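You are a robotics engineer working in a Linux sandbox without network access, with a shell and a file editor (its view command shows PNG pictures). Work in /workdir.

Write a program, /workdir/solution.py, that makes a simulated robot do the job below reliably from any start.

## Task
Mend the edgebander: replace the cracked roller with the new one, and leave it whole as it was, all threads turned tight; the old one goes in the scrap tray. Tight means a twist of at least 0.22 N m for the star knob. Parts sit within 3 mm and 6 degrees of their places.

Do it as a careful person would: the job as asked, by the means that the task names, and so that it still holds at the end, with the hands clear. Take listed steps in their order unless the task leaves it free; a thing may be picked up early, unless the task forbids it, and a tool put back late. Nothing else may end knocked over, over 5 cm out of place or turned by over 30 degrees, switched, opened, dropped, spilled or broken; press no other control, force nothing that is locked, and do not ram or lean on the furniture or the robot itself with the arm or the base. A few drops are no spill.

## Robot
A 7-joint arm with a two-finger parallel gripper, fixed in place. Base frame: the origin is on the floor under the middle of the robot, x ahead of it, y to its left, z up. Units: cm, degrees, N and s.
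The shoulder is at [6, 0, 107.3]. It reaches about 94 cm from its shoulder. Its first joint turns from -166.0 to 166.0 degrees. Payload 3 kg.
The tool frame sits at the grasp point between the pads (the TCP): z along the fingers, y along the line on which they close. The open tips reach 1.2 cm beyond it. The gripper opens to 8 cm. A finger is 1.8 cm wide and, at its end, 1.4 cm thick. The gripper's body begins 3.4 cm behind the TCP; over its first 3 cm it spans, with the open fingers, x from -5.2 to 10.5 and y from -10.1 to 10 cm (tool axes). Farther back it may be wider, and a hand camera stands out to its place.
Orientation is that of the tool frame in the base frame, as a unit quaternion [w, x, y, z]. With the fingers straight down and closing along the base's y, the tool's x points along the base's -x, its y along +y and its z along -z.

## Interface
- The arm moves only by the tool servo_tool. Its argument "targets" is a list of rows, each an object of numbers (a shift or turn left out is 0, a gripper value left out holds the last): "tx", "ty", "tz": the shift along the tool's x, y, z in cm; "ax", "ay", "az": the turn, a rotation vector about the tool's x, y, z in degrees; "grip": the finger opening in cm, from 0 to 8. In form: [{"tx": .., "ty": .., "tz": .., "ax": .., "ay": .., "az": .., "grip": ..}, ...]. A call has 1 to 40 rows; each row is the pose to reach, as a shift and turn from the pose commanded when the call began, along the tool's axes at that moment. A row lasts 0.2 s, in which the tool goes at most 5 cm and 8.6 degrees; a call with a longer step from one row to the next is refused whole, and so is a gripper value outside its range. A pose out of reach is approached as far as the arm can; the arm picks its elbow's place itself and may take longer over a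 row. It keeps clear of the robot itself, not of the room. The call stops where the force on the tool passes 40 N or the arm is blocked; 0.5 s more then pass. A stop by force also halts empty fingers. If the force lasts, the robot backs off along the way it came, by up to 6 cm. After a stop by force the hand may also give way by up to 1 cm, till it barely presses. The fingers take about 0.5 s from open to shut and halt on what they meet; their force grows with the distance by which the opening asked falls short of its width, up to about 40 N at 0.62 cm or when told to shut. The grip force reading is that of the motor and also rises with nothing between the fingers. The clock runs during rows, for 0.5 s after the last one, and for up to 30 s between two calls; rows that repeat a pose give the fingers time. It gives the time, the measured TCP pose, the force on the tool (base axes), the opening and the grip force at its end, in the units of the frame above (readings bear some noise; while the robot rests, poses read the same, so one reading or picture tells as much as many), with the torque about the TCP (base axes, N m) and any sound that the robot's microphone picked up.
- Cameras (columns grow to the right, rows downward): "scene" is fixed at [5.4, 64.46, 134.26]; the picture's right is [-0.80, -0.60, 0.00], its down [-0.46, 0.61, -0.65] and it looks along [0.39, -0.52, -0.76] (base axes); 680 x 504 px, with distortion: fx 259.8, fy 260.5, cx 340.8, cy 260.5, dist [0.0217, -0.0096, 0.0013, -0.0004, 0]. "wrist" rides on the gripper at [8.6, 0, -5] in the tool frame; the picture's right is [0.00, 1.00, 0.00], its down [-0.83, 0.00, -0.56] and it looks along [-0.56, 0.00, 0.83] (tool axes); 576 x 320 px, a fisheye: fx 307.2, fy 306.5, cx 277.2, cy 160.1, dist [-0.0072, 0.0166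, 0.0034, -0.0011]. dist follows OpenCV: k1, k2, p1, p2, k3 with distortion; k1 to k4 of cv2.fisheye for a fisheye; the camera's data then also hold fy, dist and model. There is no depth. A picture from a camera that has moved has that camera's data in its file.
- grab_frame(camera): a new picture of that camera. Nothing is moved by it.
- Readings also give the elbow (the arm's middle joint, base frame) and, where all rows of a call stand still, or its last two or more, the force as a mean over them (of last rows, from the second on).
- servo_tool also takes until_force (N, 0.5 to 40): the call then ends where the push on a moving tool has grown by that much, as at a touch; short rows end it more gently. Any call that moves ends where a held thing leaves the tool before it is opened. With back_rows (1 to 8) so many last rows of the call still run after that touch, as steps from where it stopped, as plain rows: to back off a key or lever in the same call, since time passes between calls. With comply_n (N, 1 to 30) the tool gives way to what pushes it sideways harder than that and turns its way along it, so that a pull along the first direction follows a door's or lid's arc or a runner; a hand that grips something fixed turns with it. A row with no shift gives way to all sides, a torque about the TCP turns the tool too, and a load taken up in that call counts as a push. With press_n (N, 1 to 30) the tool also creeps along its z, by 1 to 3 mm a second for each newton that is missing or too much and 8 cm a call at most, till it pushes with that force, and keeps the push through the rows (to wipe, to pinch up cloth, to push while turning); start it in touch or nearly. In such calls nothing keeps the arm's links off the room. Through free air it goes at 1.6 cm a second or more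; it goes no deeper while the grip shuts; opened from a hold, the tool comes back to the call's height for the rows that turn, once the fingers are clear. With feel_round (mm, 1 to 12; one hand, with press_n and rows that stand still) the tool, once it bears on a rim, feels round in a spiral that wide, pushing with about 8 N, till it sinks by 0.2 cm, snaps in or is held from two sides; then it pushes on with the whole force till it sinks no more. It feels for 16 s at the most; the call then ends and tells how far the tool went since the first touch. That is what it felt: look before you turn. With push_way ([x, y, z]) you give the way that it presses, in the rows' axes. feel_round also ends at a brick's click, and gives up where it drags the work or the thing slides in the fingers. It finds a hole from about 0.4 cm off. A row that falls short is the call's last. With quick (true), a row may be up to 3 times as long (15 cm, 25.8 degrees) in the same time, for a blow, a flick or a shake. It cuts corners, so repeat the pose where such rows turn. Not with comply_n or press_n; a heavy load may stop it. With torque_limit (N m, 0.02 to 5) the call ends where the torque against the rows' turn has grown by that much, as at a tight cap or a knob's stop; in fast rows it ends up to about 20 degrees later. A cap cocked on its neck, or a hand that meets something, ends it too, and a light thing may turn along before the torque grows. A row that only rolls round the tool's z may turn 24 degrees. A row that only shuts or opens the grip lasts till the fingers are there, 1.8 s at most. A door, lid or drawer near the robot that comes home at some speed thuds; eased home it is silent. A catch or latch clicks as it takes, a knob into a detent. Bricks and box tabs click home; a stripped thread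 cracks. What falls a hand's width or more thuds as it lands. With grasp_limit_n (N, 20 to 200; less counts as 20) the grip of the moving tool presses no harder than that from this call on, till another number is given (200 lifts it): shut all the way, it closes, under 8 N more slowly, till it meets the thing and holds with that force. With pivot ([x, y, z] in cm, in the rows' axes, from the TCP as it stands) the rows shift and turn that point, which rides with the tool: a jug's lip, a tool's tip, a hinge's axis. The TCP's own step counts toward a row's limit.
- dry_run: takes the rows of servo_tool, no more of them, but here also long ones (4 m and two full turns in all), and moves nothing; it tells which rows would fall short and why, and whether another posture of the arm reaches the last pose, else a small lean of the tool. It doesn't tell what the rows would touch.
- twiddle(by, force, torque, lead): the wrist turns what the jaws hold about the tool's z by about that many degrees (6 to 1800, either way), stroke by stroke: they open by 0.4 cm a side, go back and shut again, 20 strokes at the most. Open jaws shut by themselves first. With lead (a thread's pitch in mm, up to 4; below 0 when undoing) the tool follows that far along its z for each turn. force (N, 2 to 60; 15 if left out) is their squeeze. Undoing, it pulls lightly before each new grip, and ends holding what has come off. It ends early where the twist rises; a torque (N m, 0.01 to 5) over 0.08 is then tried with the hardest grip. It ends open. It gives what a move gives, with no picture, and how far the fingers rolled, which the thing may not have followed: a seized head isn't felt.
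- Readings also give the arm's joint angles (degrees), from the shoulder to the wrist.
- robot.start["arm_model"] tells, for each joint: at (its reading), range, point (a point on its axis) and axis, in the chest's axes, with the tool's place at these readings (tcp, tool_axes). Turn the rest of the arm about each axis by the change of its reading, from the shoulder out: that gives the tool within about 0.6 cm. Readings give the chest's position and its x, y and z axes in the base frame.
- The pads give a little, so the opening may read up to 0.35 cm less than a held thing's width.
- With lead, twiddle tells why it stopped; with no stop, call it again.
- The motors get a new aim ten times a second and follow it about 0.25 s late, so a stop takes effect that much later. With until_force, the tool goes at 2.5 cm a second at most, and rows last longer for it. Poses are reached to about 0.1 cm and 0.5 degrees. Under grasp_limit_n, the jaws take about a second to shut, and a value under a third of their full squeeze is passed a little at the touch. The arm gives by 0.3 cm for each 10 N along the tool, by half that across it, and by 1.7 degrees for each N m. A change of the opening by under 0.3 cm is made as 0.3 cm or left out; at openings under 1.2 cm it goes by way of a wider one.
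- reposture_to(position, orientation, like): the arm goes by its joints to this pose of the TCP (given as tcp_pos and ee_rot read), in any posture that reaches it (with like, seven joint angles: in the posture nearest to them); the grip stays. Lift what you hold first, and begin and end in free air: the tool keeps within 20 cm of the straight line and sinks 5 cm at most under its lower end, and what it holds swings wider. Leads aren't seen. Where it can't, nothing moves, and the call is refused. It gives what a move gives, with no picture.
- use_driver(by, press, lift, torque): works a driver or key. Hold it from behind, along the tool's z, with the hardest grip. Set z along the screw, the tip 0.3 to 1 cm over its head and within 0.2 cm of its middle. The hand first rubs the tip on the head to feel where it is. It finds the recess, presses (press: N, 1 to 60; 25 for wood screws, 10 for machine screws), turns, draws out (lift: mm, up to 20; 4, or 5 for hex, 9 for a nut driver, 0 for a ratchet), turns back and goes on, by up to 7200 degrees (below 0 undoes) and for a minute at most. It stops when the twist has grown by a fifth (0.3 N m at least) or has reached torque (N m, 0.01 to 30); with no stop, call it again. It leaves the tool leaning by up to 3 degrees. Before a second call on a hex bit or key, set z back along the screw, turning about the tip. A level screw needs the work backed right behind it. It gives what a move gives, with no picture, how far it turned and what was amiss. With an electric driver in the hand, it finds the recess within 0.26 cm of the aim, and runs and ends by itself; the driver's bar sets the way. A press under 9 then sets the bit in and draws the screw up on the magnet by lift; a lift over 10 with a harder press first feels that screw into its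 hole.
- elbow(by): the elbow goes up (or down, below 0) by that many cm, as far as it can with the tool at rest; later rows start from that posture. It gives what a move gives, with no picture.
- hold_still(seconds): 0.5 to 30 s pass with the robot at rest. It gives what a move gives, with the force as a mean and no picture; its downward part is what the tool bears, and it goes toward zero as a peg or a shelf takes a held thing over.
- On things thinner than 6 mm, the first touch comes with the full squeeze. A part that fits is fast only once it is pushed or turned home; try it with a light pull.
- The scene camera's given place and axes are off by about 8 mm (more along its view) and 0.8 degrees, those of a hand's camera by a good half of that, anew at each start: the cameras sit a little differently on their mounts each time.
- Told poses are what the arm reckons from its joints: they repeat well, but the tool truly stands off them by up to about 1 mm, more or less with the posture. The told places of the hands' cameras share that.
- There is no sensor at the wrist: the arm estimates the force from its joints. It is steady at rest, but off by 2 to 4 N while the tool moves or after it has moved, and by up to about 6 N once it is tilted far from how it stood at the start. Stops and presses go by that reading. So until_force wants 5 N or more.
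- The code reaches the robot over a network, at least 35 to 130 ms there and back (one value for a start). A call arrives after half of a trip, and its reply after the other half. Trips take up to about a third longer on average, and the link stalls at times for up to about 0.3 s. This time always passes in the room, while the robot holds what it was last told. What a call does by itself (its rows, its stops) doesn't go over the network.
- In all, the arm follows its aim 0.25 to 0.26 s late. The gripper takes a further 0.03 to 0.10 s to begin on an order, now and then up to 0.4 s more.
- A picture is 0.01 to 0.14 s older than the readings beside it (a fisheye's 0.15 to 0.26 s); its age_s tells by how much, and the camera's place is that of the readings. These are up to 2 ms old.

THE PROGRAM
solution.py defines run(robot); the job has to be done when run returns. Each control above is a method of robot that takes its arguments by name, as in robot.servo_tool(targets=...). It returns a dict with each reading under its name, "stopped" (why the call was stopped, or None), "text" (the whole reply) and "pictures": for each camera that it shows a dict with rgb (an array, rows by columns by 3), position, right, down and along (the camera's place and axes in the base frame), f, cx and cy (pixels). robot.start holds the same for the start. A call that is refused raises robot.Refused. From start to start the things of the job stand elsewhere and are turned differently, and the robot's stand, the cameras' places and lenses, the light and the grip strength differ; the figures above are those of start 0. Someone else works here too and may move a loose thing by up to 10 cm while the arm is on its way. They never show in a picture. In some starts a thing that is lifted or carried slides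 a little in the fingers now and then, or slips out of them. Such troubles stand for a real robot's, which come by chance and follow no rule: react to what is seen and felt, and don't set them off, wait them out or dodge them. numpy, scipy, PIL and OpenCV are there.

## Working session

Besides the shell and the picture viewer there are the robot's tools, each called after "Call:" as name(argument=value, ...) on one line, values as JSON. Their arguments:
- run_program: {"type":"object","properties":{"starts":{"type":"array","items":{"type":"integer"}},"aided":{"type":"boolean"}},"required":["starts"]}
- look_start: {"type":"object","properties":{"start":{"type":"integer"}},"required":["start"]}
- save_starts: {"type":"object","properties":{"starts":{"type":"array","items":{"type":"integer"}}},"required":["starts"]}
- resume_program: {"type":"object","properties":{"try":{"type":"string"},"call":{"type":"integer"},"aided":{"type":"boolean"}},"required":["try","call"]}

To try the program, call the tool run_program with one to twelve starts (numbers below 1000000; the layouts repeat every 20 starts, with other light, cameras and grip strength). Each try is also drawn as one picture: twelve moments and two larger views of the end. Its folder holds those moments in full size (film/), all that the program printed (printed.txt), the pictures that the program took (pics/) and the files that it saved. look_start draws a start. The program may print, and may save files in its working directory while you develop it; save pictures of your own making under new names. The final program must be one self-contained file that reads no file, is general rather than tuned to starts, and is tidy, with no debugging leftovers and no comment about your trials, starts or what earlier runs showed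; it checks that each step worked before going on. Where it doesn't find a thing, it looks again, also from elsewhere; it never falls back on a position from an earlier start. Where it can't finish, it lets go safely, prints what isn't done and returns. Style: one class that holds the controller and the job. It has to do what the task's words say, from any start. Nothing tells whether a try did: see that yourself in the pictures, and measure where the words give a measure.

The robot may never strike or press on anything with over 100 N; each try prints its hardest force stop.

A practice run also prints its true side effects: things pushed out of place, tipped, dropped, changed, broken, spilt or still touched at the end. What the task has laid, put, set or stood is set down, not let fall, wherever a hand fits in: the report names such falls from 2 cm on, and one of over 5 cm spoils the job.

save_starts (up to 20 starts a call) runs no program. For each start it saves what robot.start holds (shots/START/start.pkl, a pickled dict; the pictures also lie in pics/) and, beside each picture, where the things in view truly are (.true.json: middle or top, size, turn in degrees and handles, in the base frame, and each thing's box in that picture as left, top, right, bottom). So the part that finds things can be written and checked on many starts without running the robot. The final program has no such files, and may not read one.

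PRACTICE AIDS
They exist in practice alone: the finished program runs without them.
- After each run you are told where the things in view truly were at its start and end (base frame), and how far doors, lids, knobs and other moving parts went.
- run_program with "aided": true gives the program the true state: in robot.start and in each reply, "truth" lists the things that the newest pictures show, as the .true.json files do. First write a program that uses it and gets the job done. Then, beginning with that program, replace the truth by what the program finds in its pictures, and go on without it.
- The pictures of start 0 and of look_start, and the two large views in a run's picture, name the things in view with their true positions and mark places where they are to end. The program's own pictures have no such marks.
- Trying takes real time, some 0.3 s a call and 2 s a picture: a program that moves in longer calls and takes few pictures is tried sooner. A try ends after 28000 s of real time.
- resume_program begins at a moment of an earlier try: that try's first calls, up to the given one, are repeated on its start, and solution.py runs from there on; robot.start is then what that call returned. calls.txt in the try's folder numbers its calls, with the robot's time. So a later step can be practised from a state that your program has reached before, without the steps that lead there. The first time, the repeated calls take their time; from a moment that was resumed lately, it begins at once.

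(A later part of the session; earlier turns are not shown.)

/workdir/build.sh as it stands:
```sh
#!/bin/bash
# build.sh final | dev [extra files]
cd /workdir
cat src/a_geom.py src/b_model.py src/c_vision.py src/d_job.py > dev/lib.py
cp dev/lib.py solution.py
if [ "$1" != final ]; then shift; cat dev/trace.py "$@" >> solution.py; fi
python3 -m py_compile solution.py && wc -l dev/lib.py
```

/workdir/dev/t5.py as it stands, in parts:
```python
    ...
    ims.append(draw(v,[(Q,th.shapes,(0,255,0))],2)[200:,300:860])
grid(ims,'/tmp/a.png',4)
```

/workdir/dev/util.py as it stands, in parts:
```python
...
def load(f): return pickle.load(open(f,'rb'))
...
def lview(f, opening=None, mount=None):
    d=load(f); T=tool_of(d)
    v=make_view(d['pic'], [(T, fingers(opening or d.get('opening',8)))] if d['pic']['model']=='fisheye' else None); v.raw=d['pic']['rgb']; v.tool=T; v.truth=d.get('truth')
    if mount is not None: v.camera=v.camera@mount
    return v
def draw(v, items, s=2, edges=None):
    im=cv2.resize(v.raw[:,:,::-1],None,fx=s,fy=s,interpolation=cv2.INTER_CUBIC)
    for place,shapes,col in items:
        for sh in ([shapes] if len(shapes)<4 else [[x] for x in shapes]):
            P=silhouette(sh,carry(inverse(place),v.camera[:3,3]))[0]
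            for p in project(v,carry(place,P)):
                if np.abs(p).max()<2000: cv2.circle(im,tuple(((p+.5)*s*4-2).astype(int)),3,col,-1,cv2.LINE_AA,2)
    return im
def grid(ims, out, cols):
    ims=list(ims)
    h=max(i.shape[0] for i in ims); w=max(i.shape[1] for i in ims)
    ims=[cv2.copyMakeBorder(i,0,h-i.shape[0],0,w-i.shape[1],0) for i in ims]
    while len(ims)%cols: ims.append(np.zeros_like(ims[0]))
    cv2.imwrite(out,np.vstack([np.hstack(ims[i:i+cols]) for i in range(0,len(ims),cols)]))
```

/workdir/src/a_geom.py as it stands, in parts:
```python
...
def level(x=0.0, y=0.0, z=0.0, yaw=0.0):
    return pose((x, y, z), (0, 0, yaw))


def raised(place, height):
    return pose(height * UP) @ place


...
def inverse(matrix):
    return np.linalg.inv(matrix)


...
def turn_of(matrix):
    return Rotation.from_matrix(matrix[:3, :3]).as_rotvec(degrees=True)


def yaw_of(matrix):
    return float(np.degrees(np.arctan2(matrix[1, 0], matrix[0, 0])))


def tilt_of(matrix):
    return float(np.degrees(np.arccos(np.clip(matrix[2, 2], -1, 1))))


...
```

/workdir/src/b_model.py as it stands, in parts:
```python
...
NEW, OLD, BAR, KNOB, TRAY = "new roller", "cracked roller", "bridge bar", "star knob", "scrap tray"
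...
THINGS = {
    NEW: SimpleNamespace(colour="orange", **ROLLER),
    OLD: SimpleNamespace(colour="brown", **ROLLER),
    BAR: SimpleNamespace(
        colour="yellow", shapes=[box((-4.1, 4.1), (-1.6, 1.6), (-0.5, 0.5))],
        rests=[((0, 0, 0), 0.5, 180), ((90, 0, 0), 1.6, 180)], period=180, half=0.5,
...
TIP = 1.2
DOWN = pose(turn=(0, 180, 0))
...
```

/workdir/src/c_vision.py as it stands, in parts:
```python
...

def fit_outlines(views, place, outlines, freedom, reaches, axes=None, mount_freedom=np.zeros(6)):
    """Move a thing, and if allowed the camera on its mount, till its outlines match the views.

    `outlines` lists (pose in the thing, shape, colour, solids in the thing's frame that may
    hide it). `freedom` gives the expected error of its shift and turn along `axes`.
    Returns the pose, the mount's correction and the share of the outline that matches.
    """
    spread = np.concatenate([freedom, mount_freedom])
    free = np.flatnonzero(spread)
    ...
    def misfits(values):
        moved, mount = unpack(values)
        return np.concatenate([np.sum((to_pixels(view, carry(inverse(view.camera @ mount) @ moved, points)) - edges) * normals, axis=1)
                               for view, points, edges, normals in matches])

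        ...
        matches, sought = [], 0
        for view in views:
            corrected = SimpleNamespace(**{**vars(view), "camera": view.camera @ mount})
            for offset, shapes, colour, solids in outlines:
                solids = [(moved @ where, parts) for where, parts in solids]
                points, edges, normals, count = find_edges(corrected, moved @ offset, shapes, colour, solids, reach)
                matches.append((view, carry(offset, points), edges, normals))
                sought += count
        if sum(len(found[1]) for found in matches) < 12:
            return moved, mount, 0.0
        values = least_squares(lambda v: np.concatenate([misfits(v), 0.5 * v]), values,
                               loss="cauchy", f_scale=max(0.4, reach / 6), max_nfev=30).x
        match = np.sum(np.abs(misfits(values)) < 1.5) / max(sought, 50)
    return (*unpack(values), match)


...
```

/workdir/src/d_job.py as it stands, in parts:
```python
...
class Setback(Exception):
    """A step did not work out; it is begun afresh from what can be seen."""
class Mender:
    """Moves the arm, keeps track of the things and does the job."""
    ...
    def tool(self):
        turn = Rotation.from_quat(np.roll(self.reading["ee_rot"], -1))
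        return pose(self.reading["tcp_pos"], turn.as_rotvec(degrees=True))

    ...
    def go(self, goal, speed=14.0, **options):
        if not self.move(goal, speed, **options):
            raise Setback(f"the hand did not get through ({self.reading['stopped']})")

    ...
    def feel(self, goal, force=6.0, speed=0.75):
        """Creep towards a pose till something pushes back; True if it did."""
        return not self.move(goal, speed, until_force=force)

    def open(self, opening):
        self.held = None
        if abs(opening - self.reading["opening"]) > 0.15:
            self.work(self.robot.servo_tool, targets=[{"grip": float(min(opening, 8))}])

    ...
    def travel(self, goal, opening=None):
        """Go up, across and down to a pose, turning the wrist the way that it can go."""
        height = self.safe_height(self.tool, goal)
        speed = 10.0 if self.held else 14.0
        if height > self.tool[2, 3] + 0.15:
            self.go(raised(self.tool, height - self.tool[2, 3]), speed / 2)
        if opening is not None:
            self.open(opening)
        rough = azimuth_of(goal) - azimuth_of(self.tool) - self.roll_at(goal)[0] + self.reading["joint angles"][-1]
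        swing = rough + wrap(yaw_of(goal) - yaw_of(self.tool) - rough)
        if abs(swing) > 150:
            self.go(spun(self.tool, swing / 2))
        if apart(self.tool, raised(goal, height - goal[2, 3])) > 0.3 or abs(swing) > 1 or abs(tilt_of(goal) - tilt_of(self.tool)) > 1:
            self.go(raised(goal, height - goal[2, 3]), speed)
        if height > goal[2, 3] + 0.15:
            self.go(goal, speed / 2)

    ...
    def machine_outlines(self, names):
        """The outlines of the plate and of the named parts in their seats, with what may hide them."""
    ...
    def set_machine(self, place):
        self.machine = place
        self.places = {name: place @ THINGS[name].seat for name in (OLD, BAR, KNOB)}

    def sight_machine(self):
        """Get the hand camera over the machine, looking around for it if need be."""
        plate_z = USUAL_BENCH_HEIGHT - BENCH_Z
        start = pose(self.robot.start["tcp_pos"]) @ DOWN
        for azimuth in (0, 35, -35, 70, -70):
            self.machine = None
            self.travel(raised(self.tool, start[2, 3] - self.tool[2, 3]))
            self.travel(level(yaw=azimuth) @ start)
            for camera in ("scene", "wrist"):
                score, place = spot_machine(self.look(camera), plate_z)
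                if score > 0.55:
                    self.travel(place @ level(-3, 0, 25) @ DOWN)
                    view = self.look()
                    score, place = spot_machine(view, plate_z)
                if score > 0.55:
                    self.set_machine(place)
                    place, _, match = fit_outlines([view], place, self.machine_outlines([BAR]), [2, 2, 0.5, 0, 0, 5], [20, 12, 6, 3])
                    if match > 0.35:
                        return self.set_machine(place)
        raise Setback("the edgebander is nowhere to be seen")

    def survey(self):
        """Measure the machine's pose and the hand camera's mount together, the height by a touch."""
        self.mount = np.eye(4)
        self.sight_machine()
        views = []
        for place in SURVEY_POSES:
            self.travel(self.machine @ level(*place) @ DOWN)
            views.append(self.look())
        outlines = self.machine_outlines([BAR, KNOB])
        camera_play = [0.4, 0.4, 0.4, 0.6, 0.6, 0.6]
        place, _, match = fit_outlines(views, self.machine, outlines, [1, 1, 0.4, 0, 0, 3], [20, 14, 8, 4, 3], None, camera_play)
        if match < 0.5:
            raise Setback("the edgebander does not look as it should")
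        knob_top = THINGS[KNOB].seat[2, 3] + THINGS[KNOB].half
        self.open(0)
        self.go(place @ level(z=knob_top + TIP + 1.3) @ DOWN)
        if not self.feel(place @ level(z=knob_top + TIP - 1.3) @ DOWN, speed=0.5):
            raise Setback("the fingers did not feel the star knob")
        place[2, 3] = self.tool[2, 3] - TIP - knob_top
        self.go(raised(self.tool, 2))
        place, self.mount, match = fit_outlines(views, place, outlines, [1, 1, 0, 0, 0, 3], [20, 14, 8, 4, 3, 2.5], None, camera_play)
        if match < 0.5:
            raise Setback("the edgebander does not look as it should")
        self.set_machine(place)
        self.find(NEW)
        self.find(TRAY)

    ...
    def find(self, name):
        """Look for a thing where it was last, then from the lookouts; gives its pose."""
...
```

```bash
cd /workdir && cut -c1-230 runs/008_start2/log.txt | head -70
```

```text
mend []
survey []
      #1 pic 1 scene TRUE roller ([26.0, 51.9, 76.1], 153.0, 0) TRUE bridge bar ([47.4, 39.0, 81.6], -45.0, 0) TRUE star knob ([45.7, 37.2, 83.2], -45.0, 0) TRUE cracked roller ([45.7, 37.2, 78.9], -45.0, 0)
      #2 servo t4  (42.57 35.26 104.65 y47.9 t0.2) o8.00 F[1.2, 1.9, 0.3] Tz-0.05 q7 -3  
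      #3 servo t5  (42.46 35.21 101.38 y48.0 t0.2) o8.00 F[1.6, -0.1, 0.8] Tz-0.01 q7 -4  
      #4 pic 2 wrist
   set_machine [45.03 37.25 76.4 ] 42.00 mount [0. 0. 0.] [0. 0. 0.]
   machine fit 0.96 (0.28 -0.22 0.01 y3.2 t0.0)
   set_machine [45.38 37.28 76.41] 45.25 mount [0. 0. 0.] [0. 0. 0.]
      #5 servo t7  (0.01 0.09 24.98 y0.3 t0.3) o8.00 F[1.2, 0.0, 0.6] Tz-0.06 q7 -2  
      #6 servo t9  (0.02 -0.03 19.99 y-0.2 t0.3) o8.00 F[2.2, 1.2, 1.6] Tz0.15 q7 -2  
      #7 pic 3 wrist
      #8 servo t10  (-1.03 6.01 20.00 y-0.1 t0.1) o8.00 F[1.6, -1.3, 1.7] Tz-0.07 q7 5  
      #9 servo t12  (-0.97 5.92 13.04 y0.3 t0.2) o8.00 F[0.9, 1.4, 1.3] Tz0.08 q7 4  
      #10 pic 4 wrist
      #11 servo t16  (-0.07 0.04 13.08 y74.7 t0.4) o8.00 F[-1.4, 1.2, 2.7] Tz-0.01 q7 -75  
      #12 pic 5 wrist
      #13 servo t20  (-0.89 -5.99 13.04 y0.0 t0.3) o8.00 F[0.6, 1.6, 0.4] Tz-0.02 q7 -10  
      #14 pic 6 wrist
      #15 servo t24  (-0.09 -0.02 13.01 y-74.7 t0.3) o8.00 F[1.3, 1.3, 0.2] Tz0.10 q7 69  
      #16 pic 7 wrist
      #17 servo t28  (0.02 -0.03 13.02 y-0.2 t0.2) o8.00 F[-1.6, 1.3, 1.0] Tz-0.03 q7 -3  
      #18 servo t29  (-0.03 0.09 12.01 y-0.2 t0.2) o8.00 F[-1.5, 2.6, 1.0] Tz-0.01 q7 -3  
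      #19 pic 8 wrist
   machine fit 0.92 (0.15 -0.19 3.55 y-0.0 t0.0)
      #20 servo t32  (-0.04 0.08 12.01 y-0.2 t0.2) o0.00 F[-1.6, 2.6, 1.0] Tz-0.02 q7 -3  
      #21 servo t34  (0.17 -0.24 14.06 y0.1 t0.4) o0.00 F[0.3, 1.3, 0.9] Tz0.02 q7 -3  
      #22 servo t40 {'until_force': 6.0} (0.22 -0.13 11.40 y0.1 t0.1) o0.00 F[1.3, 0.8, 2.1] Tz0.07 q7 -3  
SETBACK in survey : the fingers did not feel the star knob
let_go []
      #23 servo t41  (0.15 -0.14 13.03 y0.1 t0.1) o0.00 F[0.5, 0.8, -1.6] Tz-0.05 q7 -3  
survey []
      #24 servo t44  (45.61 37.26 104.70 y45.4 t0.1) o0.00 F[1.5, 0.5, 0.1] Tz-0.27 q7 -2  
      #25 servo t47  (36.89 34.63 104.70 y-0.1 t0.2) o0.00 F[0.9, 0.1, 0.4] Tz0.09 q7 48  
      #26 pic 9 scene
      #27 servo t50  (43.23 35.51 104.65 y44.7 t0.3) o0.00 F[0.9, 1.0, 1.6] Tz0.06 q7 -1  
      #28 servo t52  (43.35 35.53 101.44 y45.2 t0.3) o0.00 F[-0.3, 2.0, 0.7] Tz0.14 q7 -2  
      #29 pic 10 wrist
   set_machine [44.77 37.47 76.4 ] 39.00 mount [0. 0. 0.] [0. 0. 0.]
   machine fit 0.96 (0.39 -0.49 -0.00 y6.2 t0.0)
   set_machine [45.38 37.33 76.4 ] 45.25 mount [0. 0. 0.] [0. 0. 0.]
      #30 servo t54  (0.00 0.06 25.00 y-0.1 t0.5) o0.00 F[-0.9, 0.6, 0.2] Tz0.09 q7 -1  
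      #31 servo t55  (0.02 -0.05 19.99 y-0.1 t0.3) o0.00 F[0.5, 1.0, 1.9] Tz0.13 q7 -2  
      #32 pic 11 wrist
      #33 servo t57  (-1.06 6.05 20.06 y0.4 t0.3) o0.00 F[0.4, -0.7, 1.1] Tz0.01 q7 4  
      #34 servo t59  (-0.95 6.04 12.97 y-0.1 t0.1) o0.00 F[1.8, 1.0, 1.3] Tz-0.01 q7 4  
      #35 pic 12 wrist
      #36 servo t63  (-0.06 -0.07 13.04 y75.0 t0.3) o0.00 F[-2.7, 1.3, 1.4] Tz0.00 q7 -76  
      #37 pic 13 wrist
      #38 servo t67  (-0.96 -5.96 13.03 y-0.2 t0.3) o0.00 F[-0.8, 1.7, -0.6] Tz-0.01 q7 -9  
      #39 pic 14 wrist
      #40 servo t71  (-0.03 -0.03 13.04 y-75.0 t0.2) o0.00 F[1.5, 1.0, -0.1] Tz0.02 q7 69  
      #41 pic 15 wrist
      #42 servo t75  (0.01 0.03 13.04 y0.0 t0.1) o0.00 F[1.9, 0.9, -0.3] Tz0.07 q7 -3  
      #43 servo t76  (-0.04 -0.01 12.02 y0.0 t0.1) o0.00 F[0.6, 1.7, 2.1] Tz0.08 q7 -3  
      #44 pic 16 wrist
   machine fit 0.91 (0.10 -0.24 -5.60 y-0.3 t0.0)
      #45 servo t80  (0.07 -0.11 9.23 y0.0 t0.1) o0.00 F[-0.3, -0.2, 4.7] Tz0.03 q7 -3 STOP stopped in row 3: the force on the tool passed its limit at 40 N (the readings are from after the stop); the c 
SETBACK in survey : the hand did not get through (stopped in row 3: the force on the tool passed its limit at 40 N (the readings are from after the stop); the commanded pose is now the measured one)
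let_go []
      #46 servo t81  (0.05 -0.11 12.92 y0.0 t0.1) o0.00 F[0.6, 0.9, -0.3] Tz-0.02 q7 -3  
survey []
      #47 servo t84  (45.53 37.33 104.70 y45.3 t0.1) o0.00 F[0.2, 0.7, -1.7] Tz-0.04 q7 -2  
      #48 servo t87  (36.88 34.66 104.69 y-0.0 t0.2) o0.00 F[2.5, 2.3, 0.8] Tz0.04 q7 48  
      #49 pic 17 scene
      #50 servo t90  (42.51 35.15 104.68 y48.0 t0.5) o0.00 F[-2.1, 1.5, 0.0] Tz0.05 q7 -4  
      #51 servo t92  (42.54 35.32 101.43 y48.0 t0.1) o0.00 F[0.4, 1.1, 0.1] Tz0.01 q7 -4  
      #52 pic 18 wrist
   set_machine [44.86 37.5  76.4 ] 39.00 mount [0. 0. 0.] [0. 0. 0.]
   machine fit 0.96 (0.30 -0.49 0.01 y6.3 t0.0)
```

```bash
cd /workdir && python3 - <<'E'
p='src/c_vision.py'; s=open(p).read()
old=s[s.index("        if sum(len(found[1]) for found in matches) < 12:"):s.index("        match = np.sum(np.abs(misfits")]
new='''        found = sum(len(points) for _, points, _, _ in matches)
        if found < 12:
            return moved, mount, 0.0
        scale, prior = max(0.4, reach / 6), 0.5 * np.sqrt(max(found / 30, 1))
        values = least_squares(lambda v: np.concatenate([softened(misfits(v), scale), prior * v]), values, max_nfev=30).x
'''
s=s.replace(old,new)
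s=s.replace('''def fit_outlines(''','''def softened(misfits, scale):
    """Misfits whose squares sum to the Cauchy loss, so that stray edges weigh little."""
    return np.sign(misfits) * scale * np.sqrt(np.log1p((misfits / scale) ** 2))


def fit_outlines(''')
open(p,'w').write(s)
p='src/d_job.py'; s=open(p).read()
old=s[s.index("        camera_play = [0.4"):s.index("        self.set_machine(place)\n        self.find(NEW)")]
new='''        place, _, match = fit_outlines(views, self.machine, outlines, [1, 1, 2, 0, 0, 3], (20, 14, 8, 4),
                                       mount_freedom=[0.4, 0.4, 0, 0.6, 0.6, 0.6])
        if match < 0.5:
            raise Setback("the edgebander does not look as it should")
        touch = THINGS[KNOB].seat[2, 3] + THINGS[KNOB].half + TIP
        self.open(0)
        self.go(place @ level(z=touch + 2) @ DOWN)
        if not self.feel(place @ level(z=touch - 2) @ DOWN, speed=0.55):
            raise Setback("the fingers did not feel the star knob")
        place[2, 3] = self.tool[2, 3] - touch
        self.go(raised(self.tool, 2))
        place, self.mount, match = fit_outlines(views, place, outlines, [1, 1, 0, 0, 0, 3], (20, 14, 8, 4, 3, 2.5),
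                                                mount_freedom=[0.4, 0.4, 0.6, 0.6, 0.6, 0.6])
        if match < 0.5:
            raise Setback("the edgebander does not look as it should")
'''
s=s.replace(old,new)
s=s.replace("""        if height > goal[2, 3] + 0.15:
            self.go(goal, speed / 2)""","""        if height > goal[2, 3] + 0.15:
            self.go(goal, speed / 2)""")
open(p,'w').write(s)
E
./build.sh dev
cat >> dev/util.py <<'E'
class _R:
    Refused=RuntimeError
    def __init__(s): s.start=load('/workdir/shots/0/start.pkl')
def state(f):
    "Mender with the state saved beside a picture, and its view"
    d=load(f); m=Mender(_R()); m.reading=dict(m.reading,tcp_pos=d['tcp'],ee_rot=d['rot'],opening=d['opening'])
    m.machine,m.mount,m.places,m.held,m.hold=d['machine'],d['mount'],d['places'],d['held'],d['hold']
    v=lview(f,mount=d['mount'] if d['pic']['model']=='fisheye' else None)
    return m,v
def pl(m,P):
    P=inverse(m.machine)@P
    return '(%.2f %.2f %.2f y%.1f t%.1f)' % (*P[:3, 3], yaw_of(P), tilt_of(P))
E
cat > dev/t6.py <<'E'
from util import *
import time
for ns in (range(3,9),range(11,17),range(19,25)):
    S=[state('/workdir/runs/008_start2/p%03d.pkl'%n) for n in ns]; m=S[-1][0]; views=[s[1] for s in S]
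    o=m.machine_outlines([BAR,KNOB]); t=time.time()
    P,mo,ma=fit_outlines(views, m.machine, o, [1, 1, 2, 0, 0, 3], (20, 14, 8, 4),mount_freedom=[0.4, 0.4, 0, 0.6, 0.6, 0.6])
    print('%.2f'%ma,P[:3,3].round(2),round(yaw_of(P),2),mo[:3,3].round(2),turn_of(mo).round(2),time.time()-t)
    P[2,3]=76.4
    P,mo,ma=fit_outlines(views, P, o, [1, 1, 0, 0, 0, 3], (20, 14, 8, 4,3,2.5),mount_freedom=[0.4, 0.4, 0.6, 0.6, 0.6, 0.6])
    print('   %.2f'%ma,P[:3,3].round(2),round(yaw_of(P),2),mo[:3,3].round(2),turn_of(mo).round(2))
E
cd dev; python3 t6.py; python3 t5.py
```

```text
954 dev/lib.py
0.93 [45.62 37.24 76.51] 45.22 [-0.23  0.11  0.  ] [-0.07 -0.03  0.04] 1.953646183013916
   0.93 [45.62 37.24 76.4 ] 45.22 [-0.23  0.04  0.09] [-0.06 -0.02  0.02]
0.93 [45.63 37.24 76.52] 44.95 [-0.22  0.1   0.  ] [-0.1  -0.09  0.25] 1.885838270187378
   0.93 [45.63 37.24 76.4 ] 44.95 [-0.22  0.03  0.09] [-0.1  -0.09  0.25]
0.92 [45.62 37.23 76.51] 44.96 [-0.19  0.08  0.  ] [-0.12 -0.15  0.24] 1.9992563724517822
   0.93 [45.62 37.23 76.4 ] 44.97 [-0.19  0.01  0.09] [-0.12 -0.15  0.22]
<class 'tuple'>
[45.62599215 37.25405706 76.4       ] 44.585608439832875 [-0.1575926   0.01169249  0.093579  ] [-0.11948727 -0.30208187  0.52929953]
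k1 star knob match 0.91 [0.11 0.09 0.65] [-0.1  1.   2.1] in machine [-1.400e-01 -1.000e-02  1.301e+01] 0.09s
k2 star knob match 0.94 [0.15 0.07 0.6 ] [0.2 0.4 2.4] in machine [-0.13  0.01  9.49] 0.09s
k3 star knob match 0.89 [0.15 0.06 0.63] [-0.1 -2.  -3. ] in machine [ 3.86 -0.02  9.46] 0.09s
k4 star knob match 0.76 [0.14 0.05 0.61] [-0.3  0.7  1.5] in machine [-6.11 -5.06  1.3 ] 0.09s
b3 bridge bar match 0.79 [0.06 0.03 0.54] [0.3 4.1 0. ] in machine [ 2.46 -0.03  5.04] 0.06s
b4 bridge bar match 0.94 [0.   0.04 0.39] [ 0.3 -0.1  0.1] in machine [ 2.57 -0.14  8.22] 0.05s
b5 bridge bar match 1.00 [-0.04  0.07  0.49] [ 0.   0.9 -0. ] in machine [ 2.57 -0.11 13.15] 0.05s
b6 bridge bar match 1.00 [-0.09  0.01  0.31] [-0.  -1.6  0. ] in machine [-5.93  4.95  0.94] 0.05s
r3 cracked roller match 0.98 [0.05 0.07 1.03] [ 0.1 -1.1  0. ] in machine [-0.09  0.02  2.56] 0.05s
r4 cracked roller match 0.98 [0.06 0.05 0.99] [ 0.1 -0.7 -0. ] in machine [-0.06  0.04 10.61] 0.05s
r5 cracked roller match 0.73 [-0.06  0.03  1.18] [ 1.3 -3.4 -0. ] in machine [ 2.200e-01  4.002e+01 -1.000e-02] 0.06s
n2 new roller match 0.87 [0.28 0.05 1.29] [ 0.1 -0.4  0. ] in machine [-3.86 24.28 -0.13] 0.06s
n3 new roller match 1.00 [0.24 0.06 1.42] [ 0.3 -0.4  0. ] in machine [-0.18  0.02  9.64] 0.06s
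n4 new roller match 1.00 [0.19 0.09 1.4 ] [ 0.3 -0.4  0. ] in machine [-0.09  0.03  5.86] 0.06s
```

Call:
run_program(starts=[2], aided=true)

```text
start 2: the program ran to its end; ended at 626 s after 200 calls; force stops 1, the hardest at 40 N; side effects: none; picture: runs/009_start2/film.png
truly, at the start (base frame, cm): roller middle [26.0, 51.9, 76.1], turned 153.0 degrees; bridge bar middle [47.4, 39.0, 81.6], turned -45.0 degrees; star knob middle [45.7, 37.2, 83.2], turned -45.0 degrees; cracked roller middle [45.7, 37.2, 78.9], turned -45.0 degrees; scrap top [17.7, 65.8, 74.4], turned -45.0 degrees; screw foot middle [55.4, 17.5, 75.6], turned -45.0 degrees; screw foot middle [61.4, 23.5, 75.6], turned -45.0 degrees; edgebander leaflet middle [59.2, 61.2, 87.3], turned -56.0 degrees; screw foot middle [67.4, 29.5, 75.6], turned -45.0 degrees; leg socket middle [61.3, 11.5, 75.7], turned -51.0 degrees
truly, at the end (base frame, cm): roller middle [45.7, 37.2, 78.9], turned 152.0 degrees; bridge bar middle [47.5, 38.9, 81.6], turned -45.0 degrees; star knob middle [45.7, 37.2, 83.2], turned 139.0 degrees; cracked roller middle [18.0, 66.0, 76.5], turned -45.0 degrees; scrap top [17.7, 65.8, 74.4], turned -45.0 degrees; screw foot middle [61.4, 23.5, 75.6], turned -45.0 degrees; screw foot middle [55.4, 17.5, 75.6], turned -45.0 degrees; edgebander leaflet middle [59.2, 61.2, 87.3], turned -56.0 degrees; screw foot middle [67.4, 29.5, 75.6], turned -45.0 degrees; screw foot middle [73.4, 35.5, 75.6], turned -45.0 degrees; leg socket middle [67.3, 17.5, 75.7], turned -47.0 degrees; leg socket middle [61.3, 11.5, 75.7], turned -51.0 degrees; leg socket middle [73.3, 23.5, 75.7], turned -43.0 degrees; leg socket middle [79.3, 29.6, 75.7], turned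 -39.0 degrees
The edgebander is mended.
```

```bash
cd /workdir && cut -c1-200 runs/009_start2/log.txt | sed -n '22,400p' | grep -v "servo t[0-9]*  (.*q7 -\?[0-9]*  $" | sed 's/stopped in row/row/; s/the force on the tool//; s/changed by as much.*/changed/' 
```

```text
      #19 pic 8 wrist
   machine fit 0.92 (0.14 -0.19 0.12 y-0.2 t0.0)
      #22 servo t38 {'until_force': 6.0} (0.14 -0.19 9.22 y-0.2 t0.3) o0.00 F[0.3, 1.3, 2.2] Tz0.04 q7 -3 STOP row 21:  changed
   machine fit 0.93 (0.13 -0.19 0.02 y-0.2 t0.0)
   set_machine [45.63 37.24 76.42] 44.98 mount [-0.2   0.03  0.07] [-0.11 -0.13  0.22]
find [new roller]
      #27 pic 9 wrist
      #28 pic 10 scene
      #32 pic 11 wrist
   measure new roller 0.87 (-3.57 24.30 -0.30 y-45.0 t0.0)
   measure new roller 0.41 (-3.43 24.04 -0.31 y19.7 t90.0)
   recognise new roller (-3.57 24.30 -0.30 y-45.0 t0.0)
find [scrap tray]
      #36 pic 12 wrist
      #37 pic 13 scene
      #41 pic 14 wrist
   measure scrap tray 0.65 (0.75 40.03 -0.96 y90.1 t0.0)
   recognise scrap tray (0.75 40.03 -0.96 y90.1 t0.0)
take_off [star knob]
find [star knob]
      #44 pic 15 wrist
   measure star knob 0.99 (0.05 0.03 6.76 y0.1 t0.0)
   recognise star knob (0.05 0.03 6.76 y0.1 t0.0)
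pick [star knob]
   plan_grasp [(0.05 0.03 7.61 y-29.9 t0.0) 5.40]
      #48 pic 16 wrist
   measure star knob 0.86 (0.04 -0.02 6.79 y0.2 t0.0)
      #49 servo t78 {'until_force': 8} (0.02 -0.10 10.09 y-30.0 t0.2) o5.36 F[1.6, 1.6, 2.5] Tz0.11 q7 29  
      #50 pic 17 wrist
   measure star knob 0.73 (0.02 -0.01 6.84 y0.3 t0.0)
      #51 servo t81 {'until_force': 8} (0.04 -0.01 7.73 y-29.6 t0.4) o5.36 F[0.2, 0.1, 0.7] Tz-0.03 q7 28  
      #55 pic 18 wrist
   fit_held 0.37 (-0.02 0.00 0.85 | -0.2 -0.1 -32.2) was (-0.02 0.00 0.85 | -0.2 -0.1 -30.0)
unscrew []
      #56 twidd t150 {'by': -1080, 'lead': -1.25, 'torque': 1.0} (0.04 -0.04 8.15 y-129.6 t0.6) o4.75 F[0.4, -0.1, -1.2] Tz-0.03 q7 -202  fingers rolled: -980.0 | strokes: 6
      #57 twidd t153 {'by': -1080, 'lead': -1.25, 'torque': 1.0} (0.05 -0.04 8.14 y-129.6 t0.6) o4.32 F[1.5, 0.7, 0.5] Tz0.03 q7 -202 STOP  passed its limit at 40 N (the readings 
      #58 twidd t226 {'by': -1080, 'lead': -1.25, 'torque': 1.0} (0.00 -0.07 8.50 y-139.0 t0.5) o4.76 F[-0.1, 2.1, 0.4] Tz0.07 q7 -192  fingers rolled: -890.0 | strokes: 6
      #59 twidd t257 {'by': -1080, 'lead': -1.25, 'torque': 1.0} (0.06 -0.00 9.21 y-139.0 t0.4) o3.06 F[1.9, 0.4, -3.2] Tz0.05 q7 -192 STOP it has come off its thread and is still held fingers rolled:
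park []
set_down [(-6.20 12.00 1.15 y52.2 t0.0)]
      #65 servo t274 {'until_force': 6.0} (-6.21 12.00 2.24 y20.0 t0.5) o3.04 F[0.5, 0.9, 0.2] Tz0.02 q7 11 STOP row 7:  changed
take_off [bridge bar]
find [bridge bar]
      #71 pic 19 wrist TRUE star knob [-6.13 12.01  1.08] y-130 t0
   measure bridge bar 0.92 (2.47 0.03 5.23 y-0.1 t0.0)
   recognise bridge bar (2.47 0.03 5.23 y-0.1 t0.0)
pick [bridge bar]
   plan_grasp [(2.47 0.03 6.18 y-0.1 t0.0) 5.20]
      #74 pic 20 wrist
   measure bridge bar 0.92 (2.47 0.00 5.20 y-0.1 t0.0)
      #75 servo t287 {'until_force': 8} (2.48 0.01 8.70 y-0.5 t0.1) o5.24 F[1.9, 0.3, 2.0] Tz-0.01 q7 9  
      #76 pic 21 wrist
   measure bridge bar 0.90 (2.52 -0.00 5.16 y-0.1 t0.0)
      #77 servo t290 {'until_force': 8} (2.56 0.04 6.06 y-0.5 t0.1) o5.24 F[2.6, 1.3, 1.9] Tz0.00 q7 10  
      #82 pic 22 wrist
   fit_held 0.84 (-0.02 0.09 0.93 | -0.0 0.1 -0.0) was (0.00 0.00 0.93 | -0.0 0.1 0.2)
park []
set_down [(-6.20 -3.00 0.50 y0.0 t0.0)]
      #86 servo t304 {'until_force': 6.0} (-6.20 -3.06 1.37 y0.0 t0.1) o3.14 F[-2.0, -0.1, 1.6] Tz0.07 q7 9 STOP row 10:  changed
scrap_old_roller []
find [scrap tray]
      #92 pic 23 wrist
   measure scrap tray 0.66 (0.75 40.01 -0.95 y90.1 t0.0)
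   measure scrap tray 0.65 (0.75 40.01 -0.97 y90.0 t0.0)
   recognise scrap tray (0.75 40.01 -0.95 y90.1 t0.0)
find [cracked roller]
      #94 pic 24 wrist TRUE bridge bar [-6.2  -3.05  0.48] y0 t0
   measure cracked roller 0.99 (-0.02 0.01 2.51 y-0.0 t0.0)
   recognise cracked roller (-0.02 0.01 2.51 y-0.0 t0.0)
pick [cracked roller]
   plan_grasp [(-0.02 0.01 3.96 y-0.0 t0.0) 6.20]
      #97 pic 25 wrist
   measure cracked roller 1.00 (-0.02 0.01 2.50 y0.0 t0.0)
      #98 servo t322 {'until_force': 8} (0.00 -0.00 6.47 y-0.1 t0.2) o6.24 F[-0.1, 1.8, 1.8] Tz0.04 q7 10  
      #99 pic 26 wrist
   measure cracked roller 1.00 (-0.02 0.04 2.52 y0.0 t0.0)
      #100 servo t325 {'until_force': 8} (-0.07 0.08 3.94 y0.4 t0.3) o6.24 F[1.3, 3.3, 1.2] Tz0.03 q7 11  
      #105 pic 27 wrist
   fit_held 0.95 (0.07 0.10 1.43 | -0.3 0.0 -0.2) was (0.05 0.00 1.43 | -0.3 0.0 -0.2)
set_down [(0.75 40.01 0.15 y0.2 t0.0)]
      #109 servo t345 {'until_force': 6.0} (0.78 39.92 1.54 y-0.4 t0.4) o4.22 F[0.4, -0.5, 1.2] Tz0.13 q7 51 STOP row 11:  changed
find [scrap tray]
      #114 pic 28 wrist TRUE cracked roller [ 0.79 39.87  0.08] y0 t0
   measure scrap tray 0.63 (0.70 40.06 -0.96 y90.1 t0.0)
   measure scrap tray 0.65 (0.70 40.07 -0.98 y90.1 t0.0)
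   recognise scrap tray (0.70 40.07 -0.98 y90.1 t0.0)
find [cracked roller]
      #115 pic 29 wrist
   measure cracked roller 0.85 (0.67 39.98 0.14 y0.2 t0.0)
   recognise cracked roller (0.67 39.98 0.14 y0.2 t0.0)
fit [new roller]
find [new roller]
      #117 pic 30 wrist
   measure new roller 0.89 (-3.56 24.27 -0.30 y-45.0 t0.0)
   recognise new roller (-3.56 24.27 -0.30 y-45.0 t0.0)
pick [new roller]
   plan_grasp [(-3.56 24.27 1.15 y0.0 t0.0) 6.20]
      #120 pic 31 wrist
   measure new roller 0.90 (-3.60 24.29 -0.28 y-45.0 t0.0)
      #121 servo t358 {'until_force': 8} (-3.55 24.25 3.67 y0.2 t0.1) o6.21 F[1.2, 1.8, 2.3] Tz0.08 q7 40  
      #122 pic 32 wrist
   measure new roller 0.89 (-3.58 24.29 -0.28 y-45.0 t0.0)
      #123 servo t361 {'until_force': 8} (-3.57 24.35 1.18 y0.2 t0.1) o6.21 F[2.8, -0.6, 1.3] Tz-0.02 q7 42  
      #128 pic 33 wrist TRUE-HELD roller [-0.    0.04  1.48] t0
   fit_held 0.88 (0.00 0.09 1.44 | -0.5 0.5 45.2) was (-0.01 0.00 1.44 | -0.5 0.5 45.2)
lower_onto_spindle []
      #132 pic 34 wrist TRUE-HELD roller [-0.02  0.01  1.49] t0
   fit_held 1.00 (0.01 0.06 1.44 | -0.5 0.5 45.2) was (0.00 0.09 1.44 | -0.5 0.5 45.2)
   machine fit 0.98 (-0.06 -0.01 0.00 y0.0 t0.0)
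      #136 servo t381 {'until_force': 7} (-0.10 -0.09 9.57 y-0.2 t0.5) o4.11 F[1.0, 1.0, -0.7] Tz0.23 q7 8  
push_home [(-0.06 -0.01 2.50 y-45.2 t0.0)]
      #137 servo t388 {'until_force': 8} (-0.04 -0.10 3.95 y-0.2 t0.5) o4.11 F[0.0, 1.9, 1.2] Tz0.12 q7 12 STOP row 31:  changed
find [new roller]
      #142 pic 35 wrist TRUE roller [ 0.03 -0.08  2.48] y-163 t0
   measure new roller 0.83 (-0.04 -0.02 2.47 y-45.2 t0.0)
   recognise new roller (-0.04 -0.02 2.47 y-45.2 t0.0)
fit [bridge bar]
find [bridge bar]
      #144 pic 36 wrist
   measure bridge bar 0.98 (-6.27 -2.97 0.48 y-0.1 t0.0)
   recognise bridge bar (-6.27 -2.97 0.48 y-0.1 t0.0)
pick [bridge bar]
   plan_grasp [(-6.27 -2.97 1.43 y-0.1 t0.0) 5.20]
      #147 pic 37 wrist
   measure bridge bar 0.99 (-6.23 -3.04 0.47 y-0.1 t0.0)
      #148 servo t400 {'until_force': 8} (-6.25 -3.04 3.93 y-0.1 t0.5) o5.21 F[0.6, -0.2, 1.2] Tz0.05 q7 8  
      #149 pic 38 wrist
   measure bridge bar 0.99 (-6.23 -3.01 0.48 y-0.1 t0.0)
      #150 servo t403 {'until_force': 8} (-6.24 -3.02 1.47 y0.0 t0.2) o5.21 F[1.7, -0.5, 1.1] Tz0.08 q7 10  
      #155 pic 39 wrist TRUE-HELD bridge bar [ 0.04 -0.01  0.99] t0
   fit_held 0.99 (-0.00 0.07 0.99 | 0.1 0.1 -0.1) was (-0.00 0.00 0.99 | 0.1 0.1 -0.1)
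lower_onto_spindle []
      #159 pic 40 wrist TRUE-HELD bridge bar [ 0.02 -0.02  0.92] t0
   fit_held 0.94 (-0.04 0.08 0.99 | 0.1 0.1 0.0) was (-0.00 0.07 0.99 | 0.1 0.1 -0.1)
   machine fit 0.99 (-0.03 0.01 0.00 y0.0 t0.0)
      #163 servo t420 {'until_force': 7} (2.46 -0.12 7.48 y0.0 t0.3) o3.14 F[1.8, -0.5, -0.3] Tz0.19 q7 9  
push_home [(2.47 0.01 5.20 y0.0 t0.0)]
      #164 servo t422 {'until_force': 8} (2.50 -0.11 6.18 y0.0 t0.2) o3.14 F[0.2, 0.3, 0.0] Tz0.06 q7 10 STOP row 9:  changed
find [bridge bar]
      #169 pic 41 wrist TRUE bridge bar [ 2.5  -0.15  5.18] y0 t0
   measure bridge bar 0.88 (2.45 -0.03 5.17 y-0.0 t0.0)
   recognise bridge bar (2.45 -0.03 5.17 y-0.0 t0.0)
fasten_knob []
find [star knob]
      #172 pic 42 wrist
   measure star knob 0.99 (-6.17 12.09 1.11 y49.9 t0.0)
   recognise star knob (-6.17 12.09 1.11 y49.9 t0.0)
pick [star knob]
   plan_grasp [(-6.17 12.09 1.96 y19.9 t0.0) 5.40]
      #176 pic 43 wrist
   measure star knob 0.99 (-6.12 12.08 1.10 y50.1 t0.0)
      #177 servo t437 {'until_force': 8} (-6.09 12.10 4.48 y20.1 t0.2) o5.45 F[0.4, -0.7, -0.4] Tz0.17 q7 8  
      #178 pic 44 wrist
   measure star knob 0.88 (-6.14 12.14 1.12 y49.8 t0.0)
      #179 servo t440 {'until_force': 8} (-6.14 12.17 1.98 y20.1 t0.2) o5.45 F[1.3, 1.7, 1.9] Tz0.10 q7 11  
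      #184 pic 45 wrist TRUE-HELD star knob [ 0.02 -0.03  0.77] t0
   fit_held 0.69 (-0.01 0.11 0.83 | -0.1 0.2 -31.4) was (-0.01 0.00 0.83 | -0.1 0.2 -30.0)
lower_onto_spindle []
      #188 pic 46 wrist TRUE-HELD star knob [ 0.08 -0.    0.8 ] t0
   fit_held 0.75 (0.06 0.09 0.83 | -0.1 0.2 -30.4) was (-0.01 0.11 0.83 | -0.1 0.2 -31.4)
   machine fit 0.98 (-0.09 0.04 0.00 y0.0 t0.0)
      #192 servo t458 {'until_force': 7} (0.05 -0.06 8.42 y1.1 t0.2) o3.04 F[0.9, 0.3, 0.7] Tz0.14 q7 8 STOP row 11:  changed
      #193 twidd t522 {'by': 1080, 'lead': 1.25, 'torque': 0.33} (0.05 0.01 8.09 y-139.6 t0.7) o4.76 F[1.7, 0.8, -2.8] Tz0.13 q7 119  fingers rolled: 1040.0 | strokes: 7
      #194 twidd t584 {'by': 1080, 'lead': 1.25, 'torque': 0.33} (0.04 -0.02 7.81 y-140.3 t0.9) o4.76 F[1.4, 1.7, 0.5] Tz0.15 q7 119  fingers rolled: 900.0 | strokes: 6
      #195 twidd t619 {'by': 1080, 'lead': 1.25, 'torque': 0.33} (-0.02 -0.09 7.79 y34.6 t0.6) o4.76 F[1.0, 0.4, -0.9] Tz0.06 q7 -36 STOP the twist at the wrist rose to the torque asked for fingers ro
find [star knob]
      #199 pic 47 wrist TRUE star knob [ 0.03 -0.08  6.78] y-176 t0
   measure star knob 1.00 (-0.01 0.01 6.82 y4.1 t0.0)
   recognise star knob (-0.01 0.01 6.82 y4.1 t0.0)
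cpu 14 s
```

View /workdir/runs/009_start2/film.png

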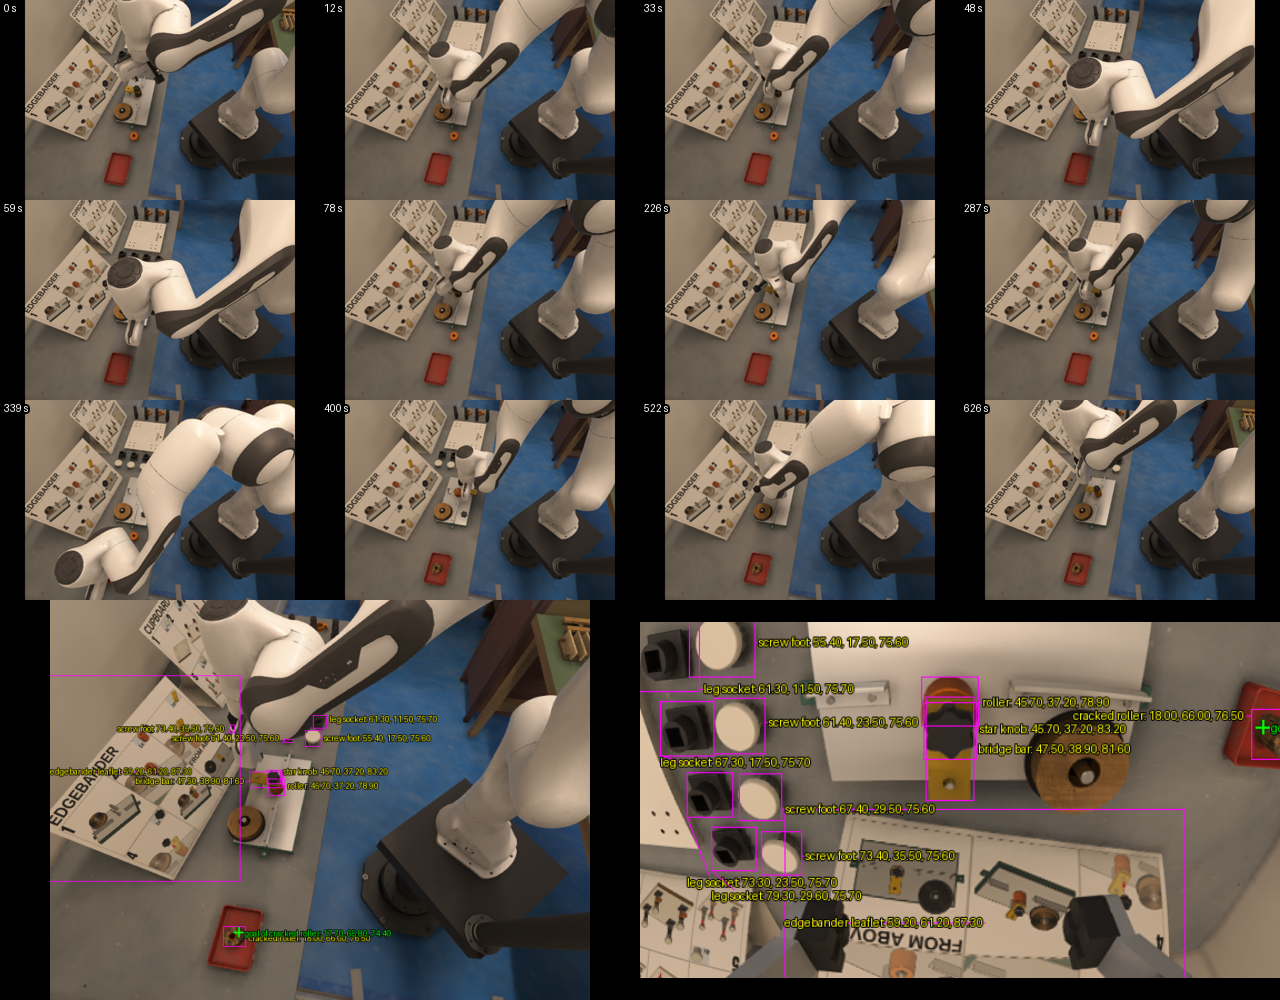

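```bash
cd /workdir && cat > dev/show.py <<'E'
"show.py run n1 n2 ... : pictures with the believed poses drawn"
from util import *
run=sys.argv[1]; ims=[]; s=float(sys.argv[2])
for n in sys.argv[3:]:
    raw=n.endswith('r'); n=int(n.rstrip('r'))
    m,v=state('/workdir/runs/%s/p%03d.pkl'%(run,n))
    items=[(P,THINGS[k].shapes,(0,255,0)) for k,P in m.places.items()]
    if m.held: items.append((m.held_place,THINGS[m.held].shapes,(255,255,0)))
    im=draw(v,[] if raw else items,s); cv2.putText(im,str(n),(4,18),0,.6,(0,255,255),2); ims.append(im)
grid(ims,'/tmp/a.png',min(len(ims),max(1,int(1800/(576*s)))))
E
cd dev && python3 show.py 009_start2 1.5 23 29 18 46
```

```text
(no output)
```

View /tmp/a.png

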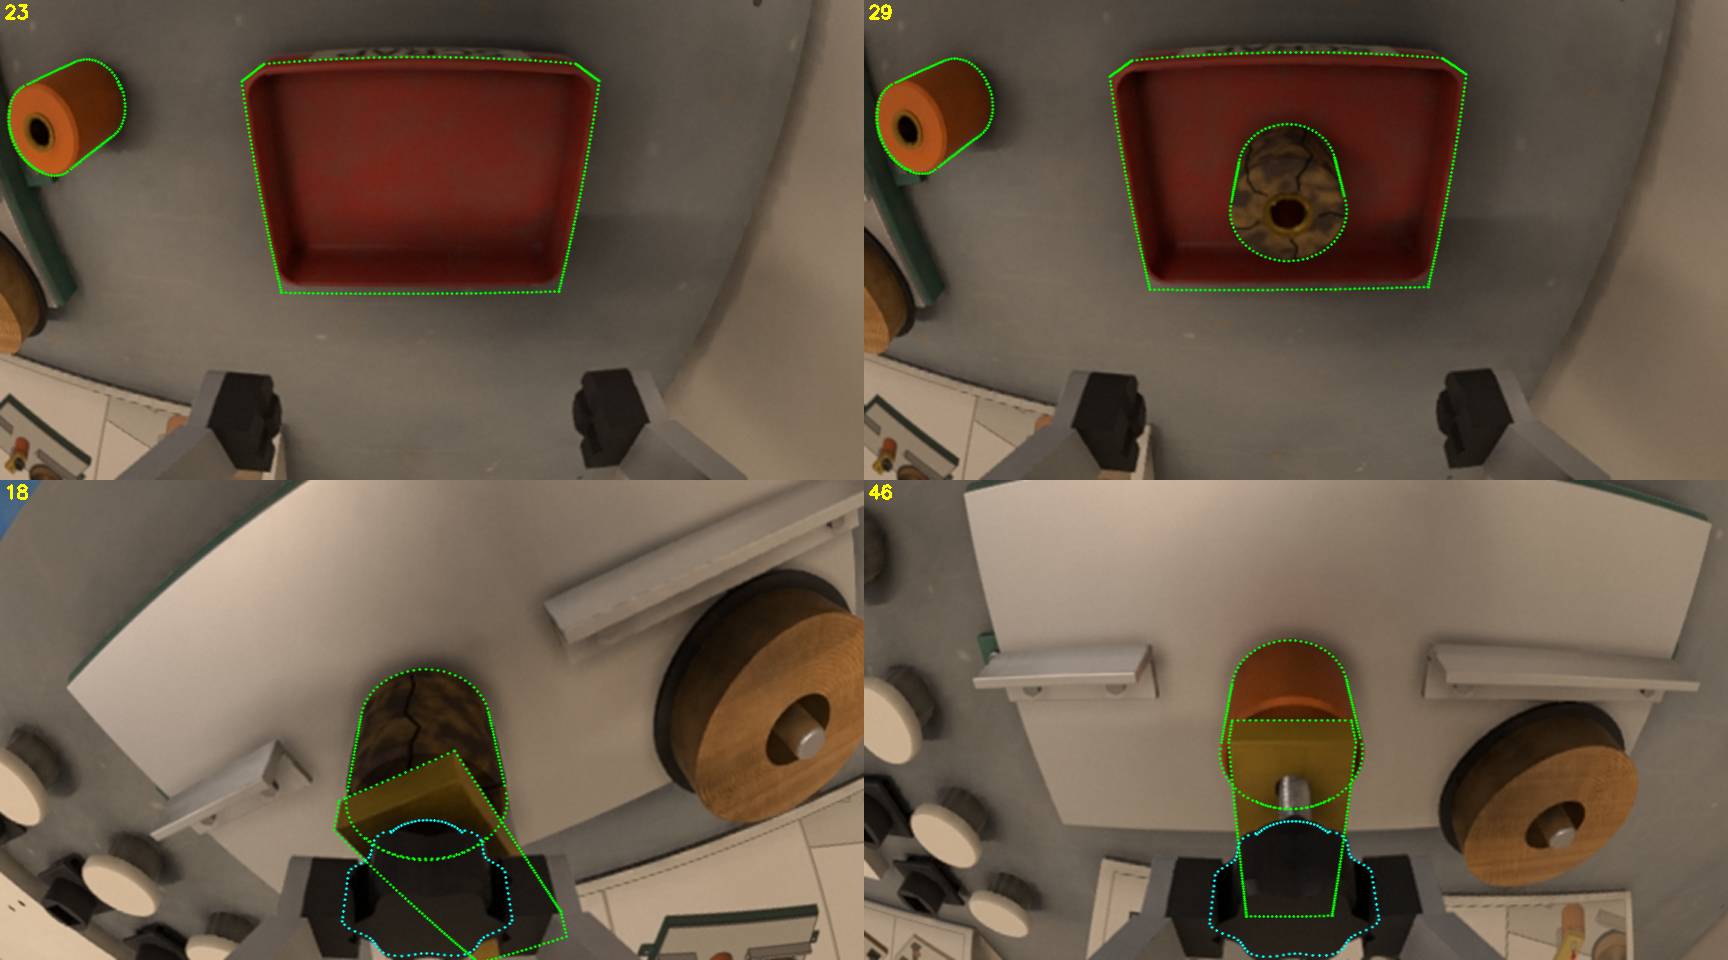

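```bash
cd /workdir && cat > dev/t7.py <<'E'
from util import *
def V(n):
    m,v=state('/workdir/runs/009_start2/p%03d.pkl'%n); v=lview('/workdir/runs/009_start2/p%03d.pkl'%n); return m,v
m=V(9)[0]
for ns in ([3,4,5,6,7,8],[3,4,5,6,7,8,15,16,17],[4,5,6,7],[5,7],[5,7,8],[3,8,15,16,17]):
    views=[V(n)[1] for n in ns]
    o=m.machine_outlines([BAR,KNOB]); o=[(a,b,c,[s for s in d]) for a,b,c,d in o]
    P,mo,ma=fit_outlines(views, m.machine, o, [1, 1, 0, 0, 0, 3], (20, 14, 8, 4,3,2.5),mount_freedom=[0.4, 0.4, 0.6, 0.6, 0.6, 0.6])
    print(ns,'   %.2f'%ma,(inverse(level(45.675,37.195,76.4,45))@P)[:3,3].round(2),round(yaw_of(P),2),mo[:3,3].round(2),turn_of(mo).round(2))
    if len(ns)==6:
      for n,v in zip(ns,views):
        v.camera=v.camera@mo
        for oo in o:
            Q,_,ma=fit_outlines([v],P,[oo],[.3,.3,0,0,0,0],(6,4,3))
            print('     ',n,oo[2],'%.2f'%ma,(inverse(P)@Q)[:3,3].round(3),end='')
        print()
E
cd dev; python3 t7.py
```

```text
[3, 4, 5, 6, 7, 8]    0.93 [-0.    0.06  0.02] 44.98 [-0.2   0.03  0.07] [-0.11 -0.13  0.22]
      3 bright 0.99 [-0.007  0.004  0.   ]      3 yellow 0.93 [-0.017 -0.003  0.   ]      3 black 0.88 [-0.02   0.007  0.   ]
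      4 bright 0.99 [-0.011 -0.01   0.   ]      4 yellow 0.90 [ 0.032 -0.063  0.   ]      4 black 0.86 [ 0.026 -0.049  0.   ]
      5 bright 0.99 [0.005 0.073 0.   ]      5 yellow 0.98 [-0.003  0.006  0.   ]      5 black 0.82 [ 0.005 -0.011  0.   ]
      6 bright 0.99 [-0.027  0.005  0.   ]      6 yellow 0.95 [0.014 0.037 0.   ]      6 black 0.80 [0.01  0.047 0.   ]
      7 bright 1.00 [ 0.001 -0.004  0.   ]      7 yellow 0.91 [-0.007 -0.009  0.   ]      7 black 0.80 [0.015 0.006 0.   ]
      8 bright 0.99 [-0.021  0.005  0.   ]      8 yellow 0.93 [-0.002 -0.005  0.   ]      8 black 0.92 [0.003 0.004 0.   ]
[3, 4, 5, 6, 7, 8, 15, 16, 17]    0.92 [-0.01  0.07  0.02] 44.98 [-0.21  0.02  0.07] [-0.12 -0.11  0.2 ]
[4, 5, 6, 7]    0.92 [-0.    0.06  0.02] 44.96 [-0.2   0.03  0.08] [-0.1  -0.14  0.23]
[5, 7]    0.92 [0.   0.06 0.02] 45.13 [-0.23  0.06  0.04] [-0.01 -0.02  0.09]
[5, 7, 8]    0.93 [-0.    0.07  0.02] 45.13 [-0.22  0.04  0.06] [-0.05 -0.04  0.08]
[3, 8, 15, 16, 17]    0.92 [-0.02  0.07  0.02] 45.12 [-0.23  0.01  0.05] [-0.14 -0.02  0.08]
```

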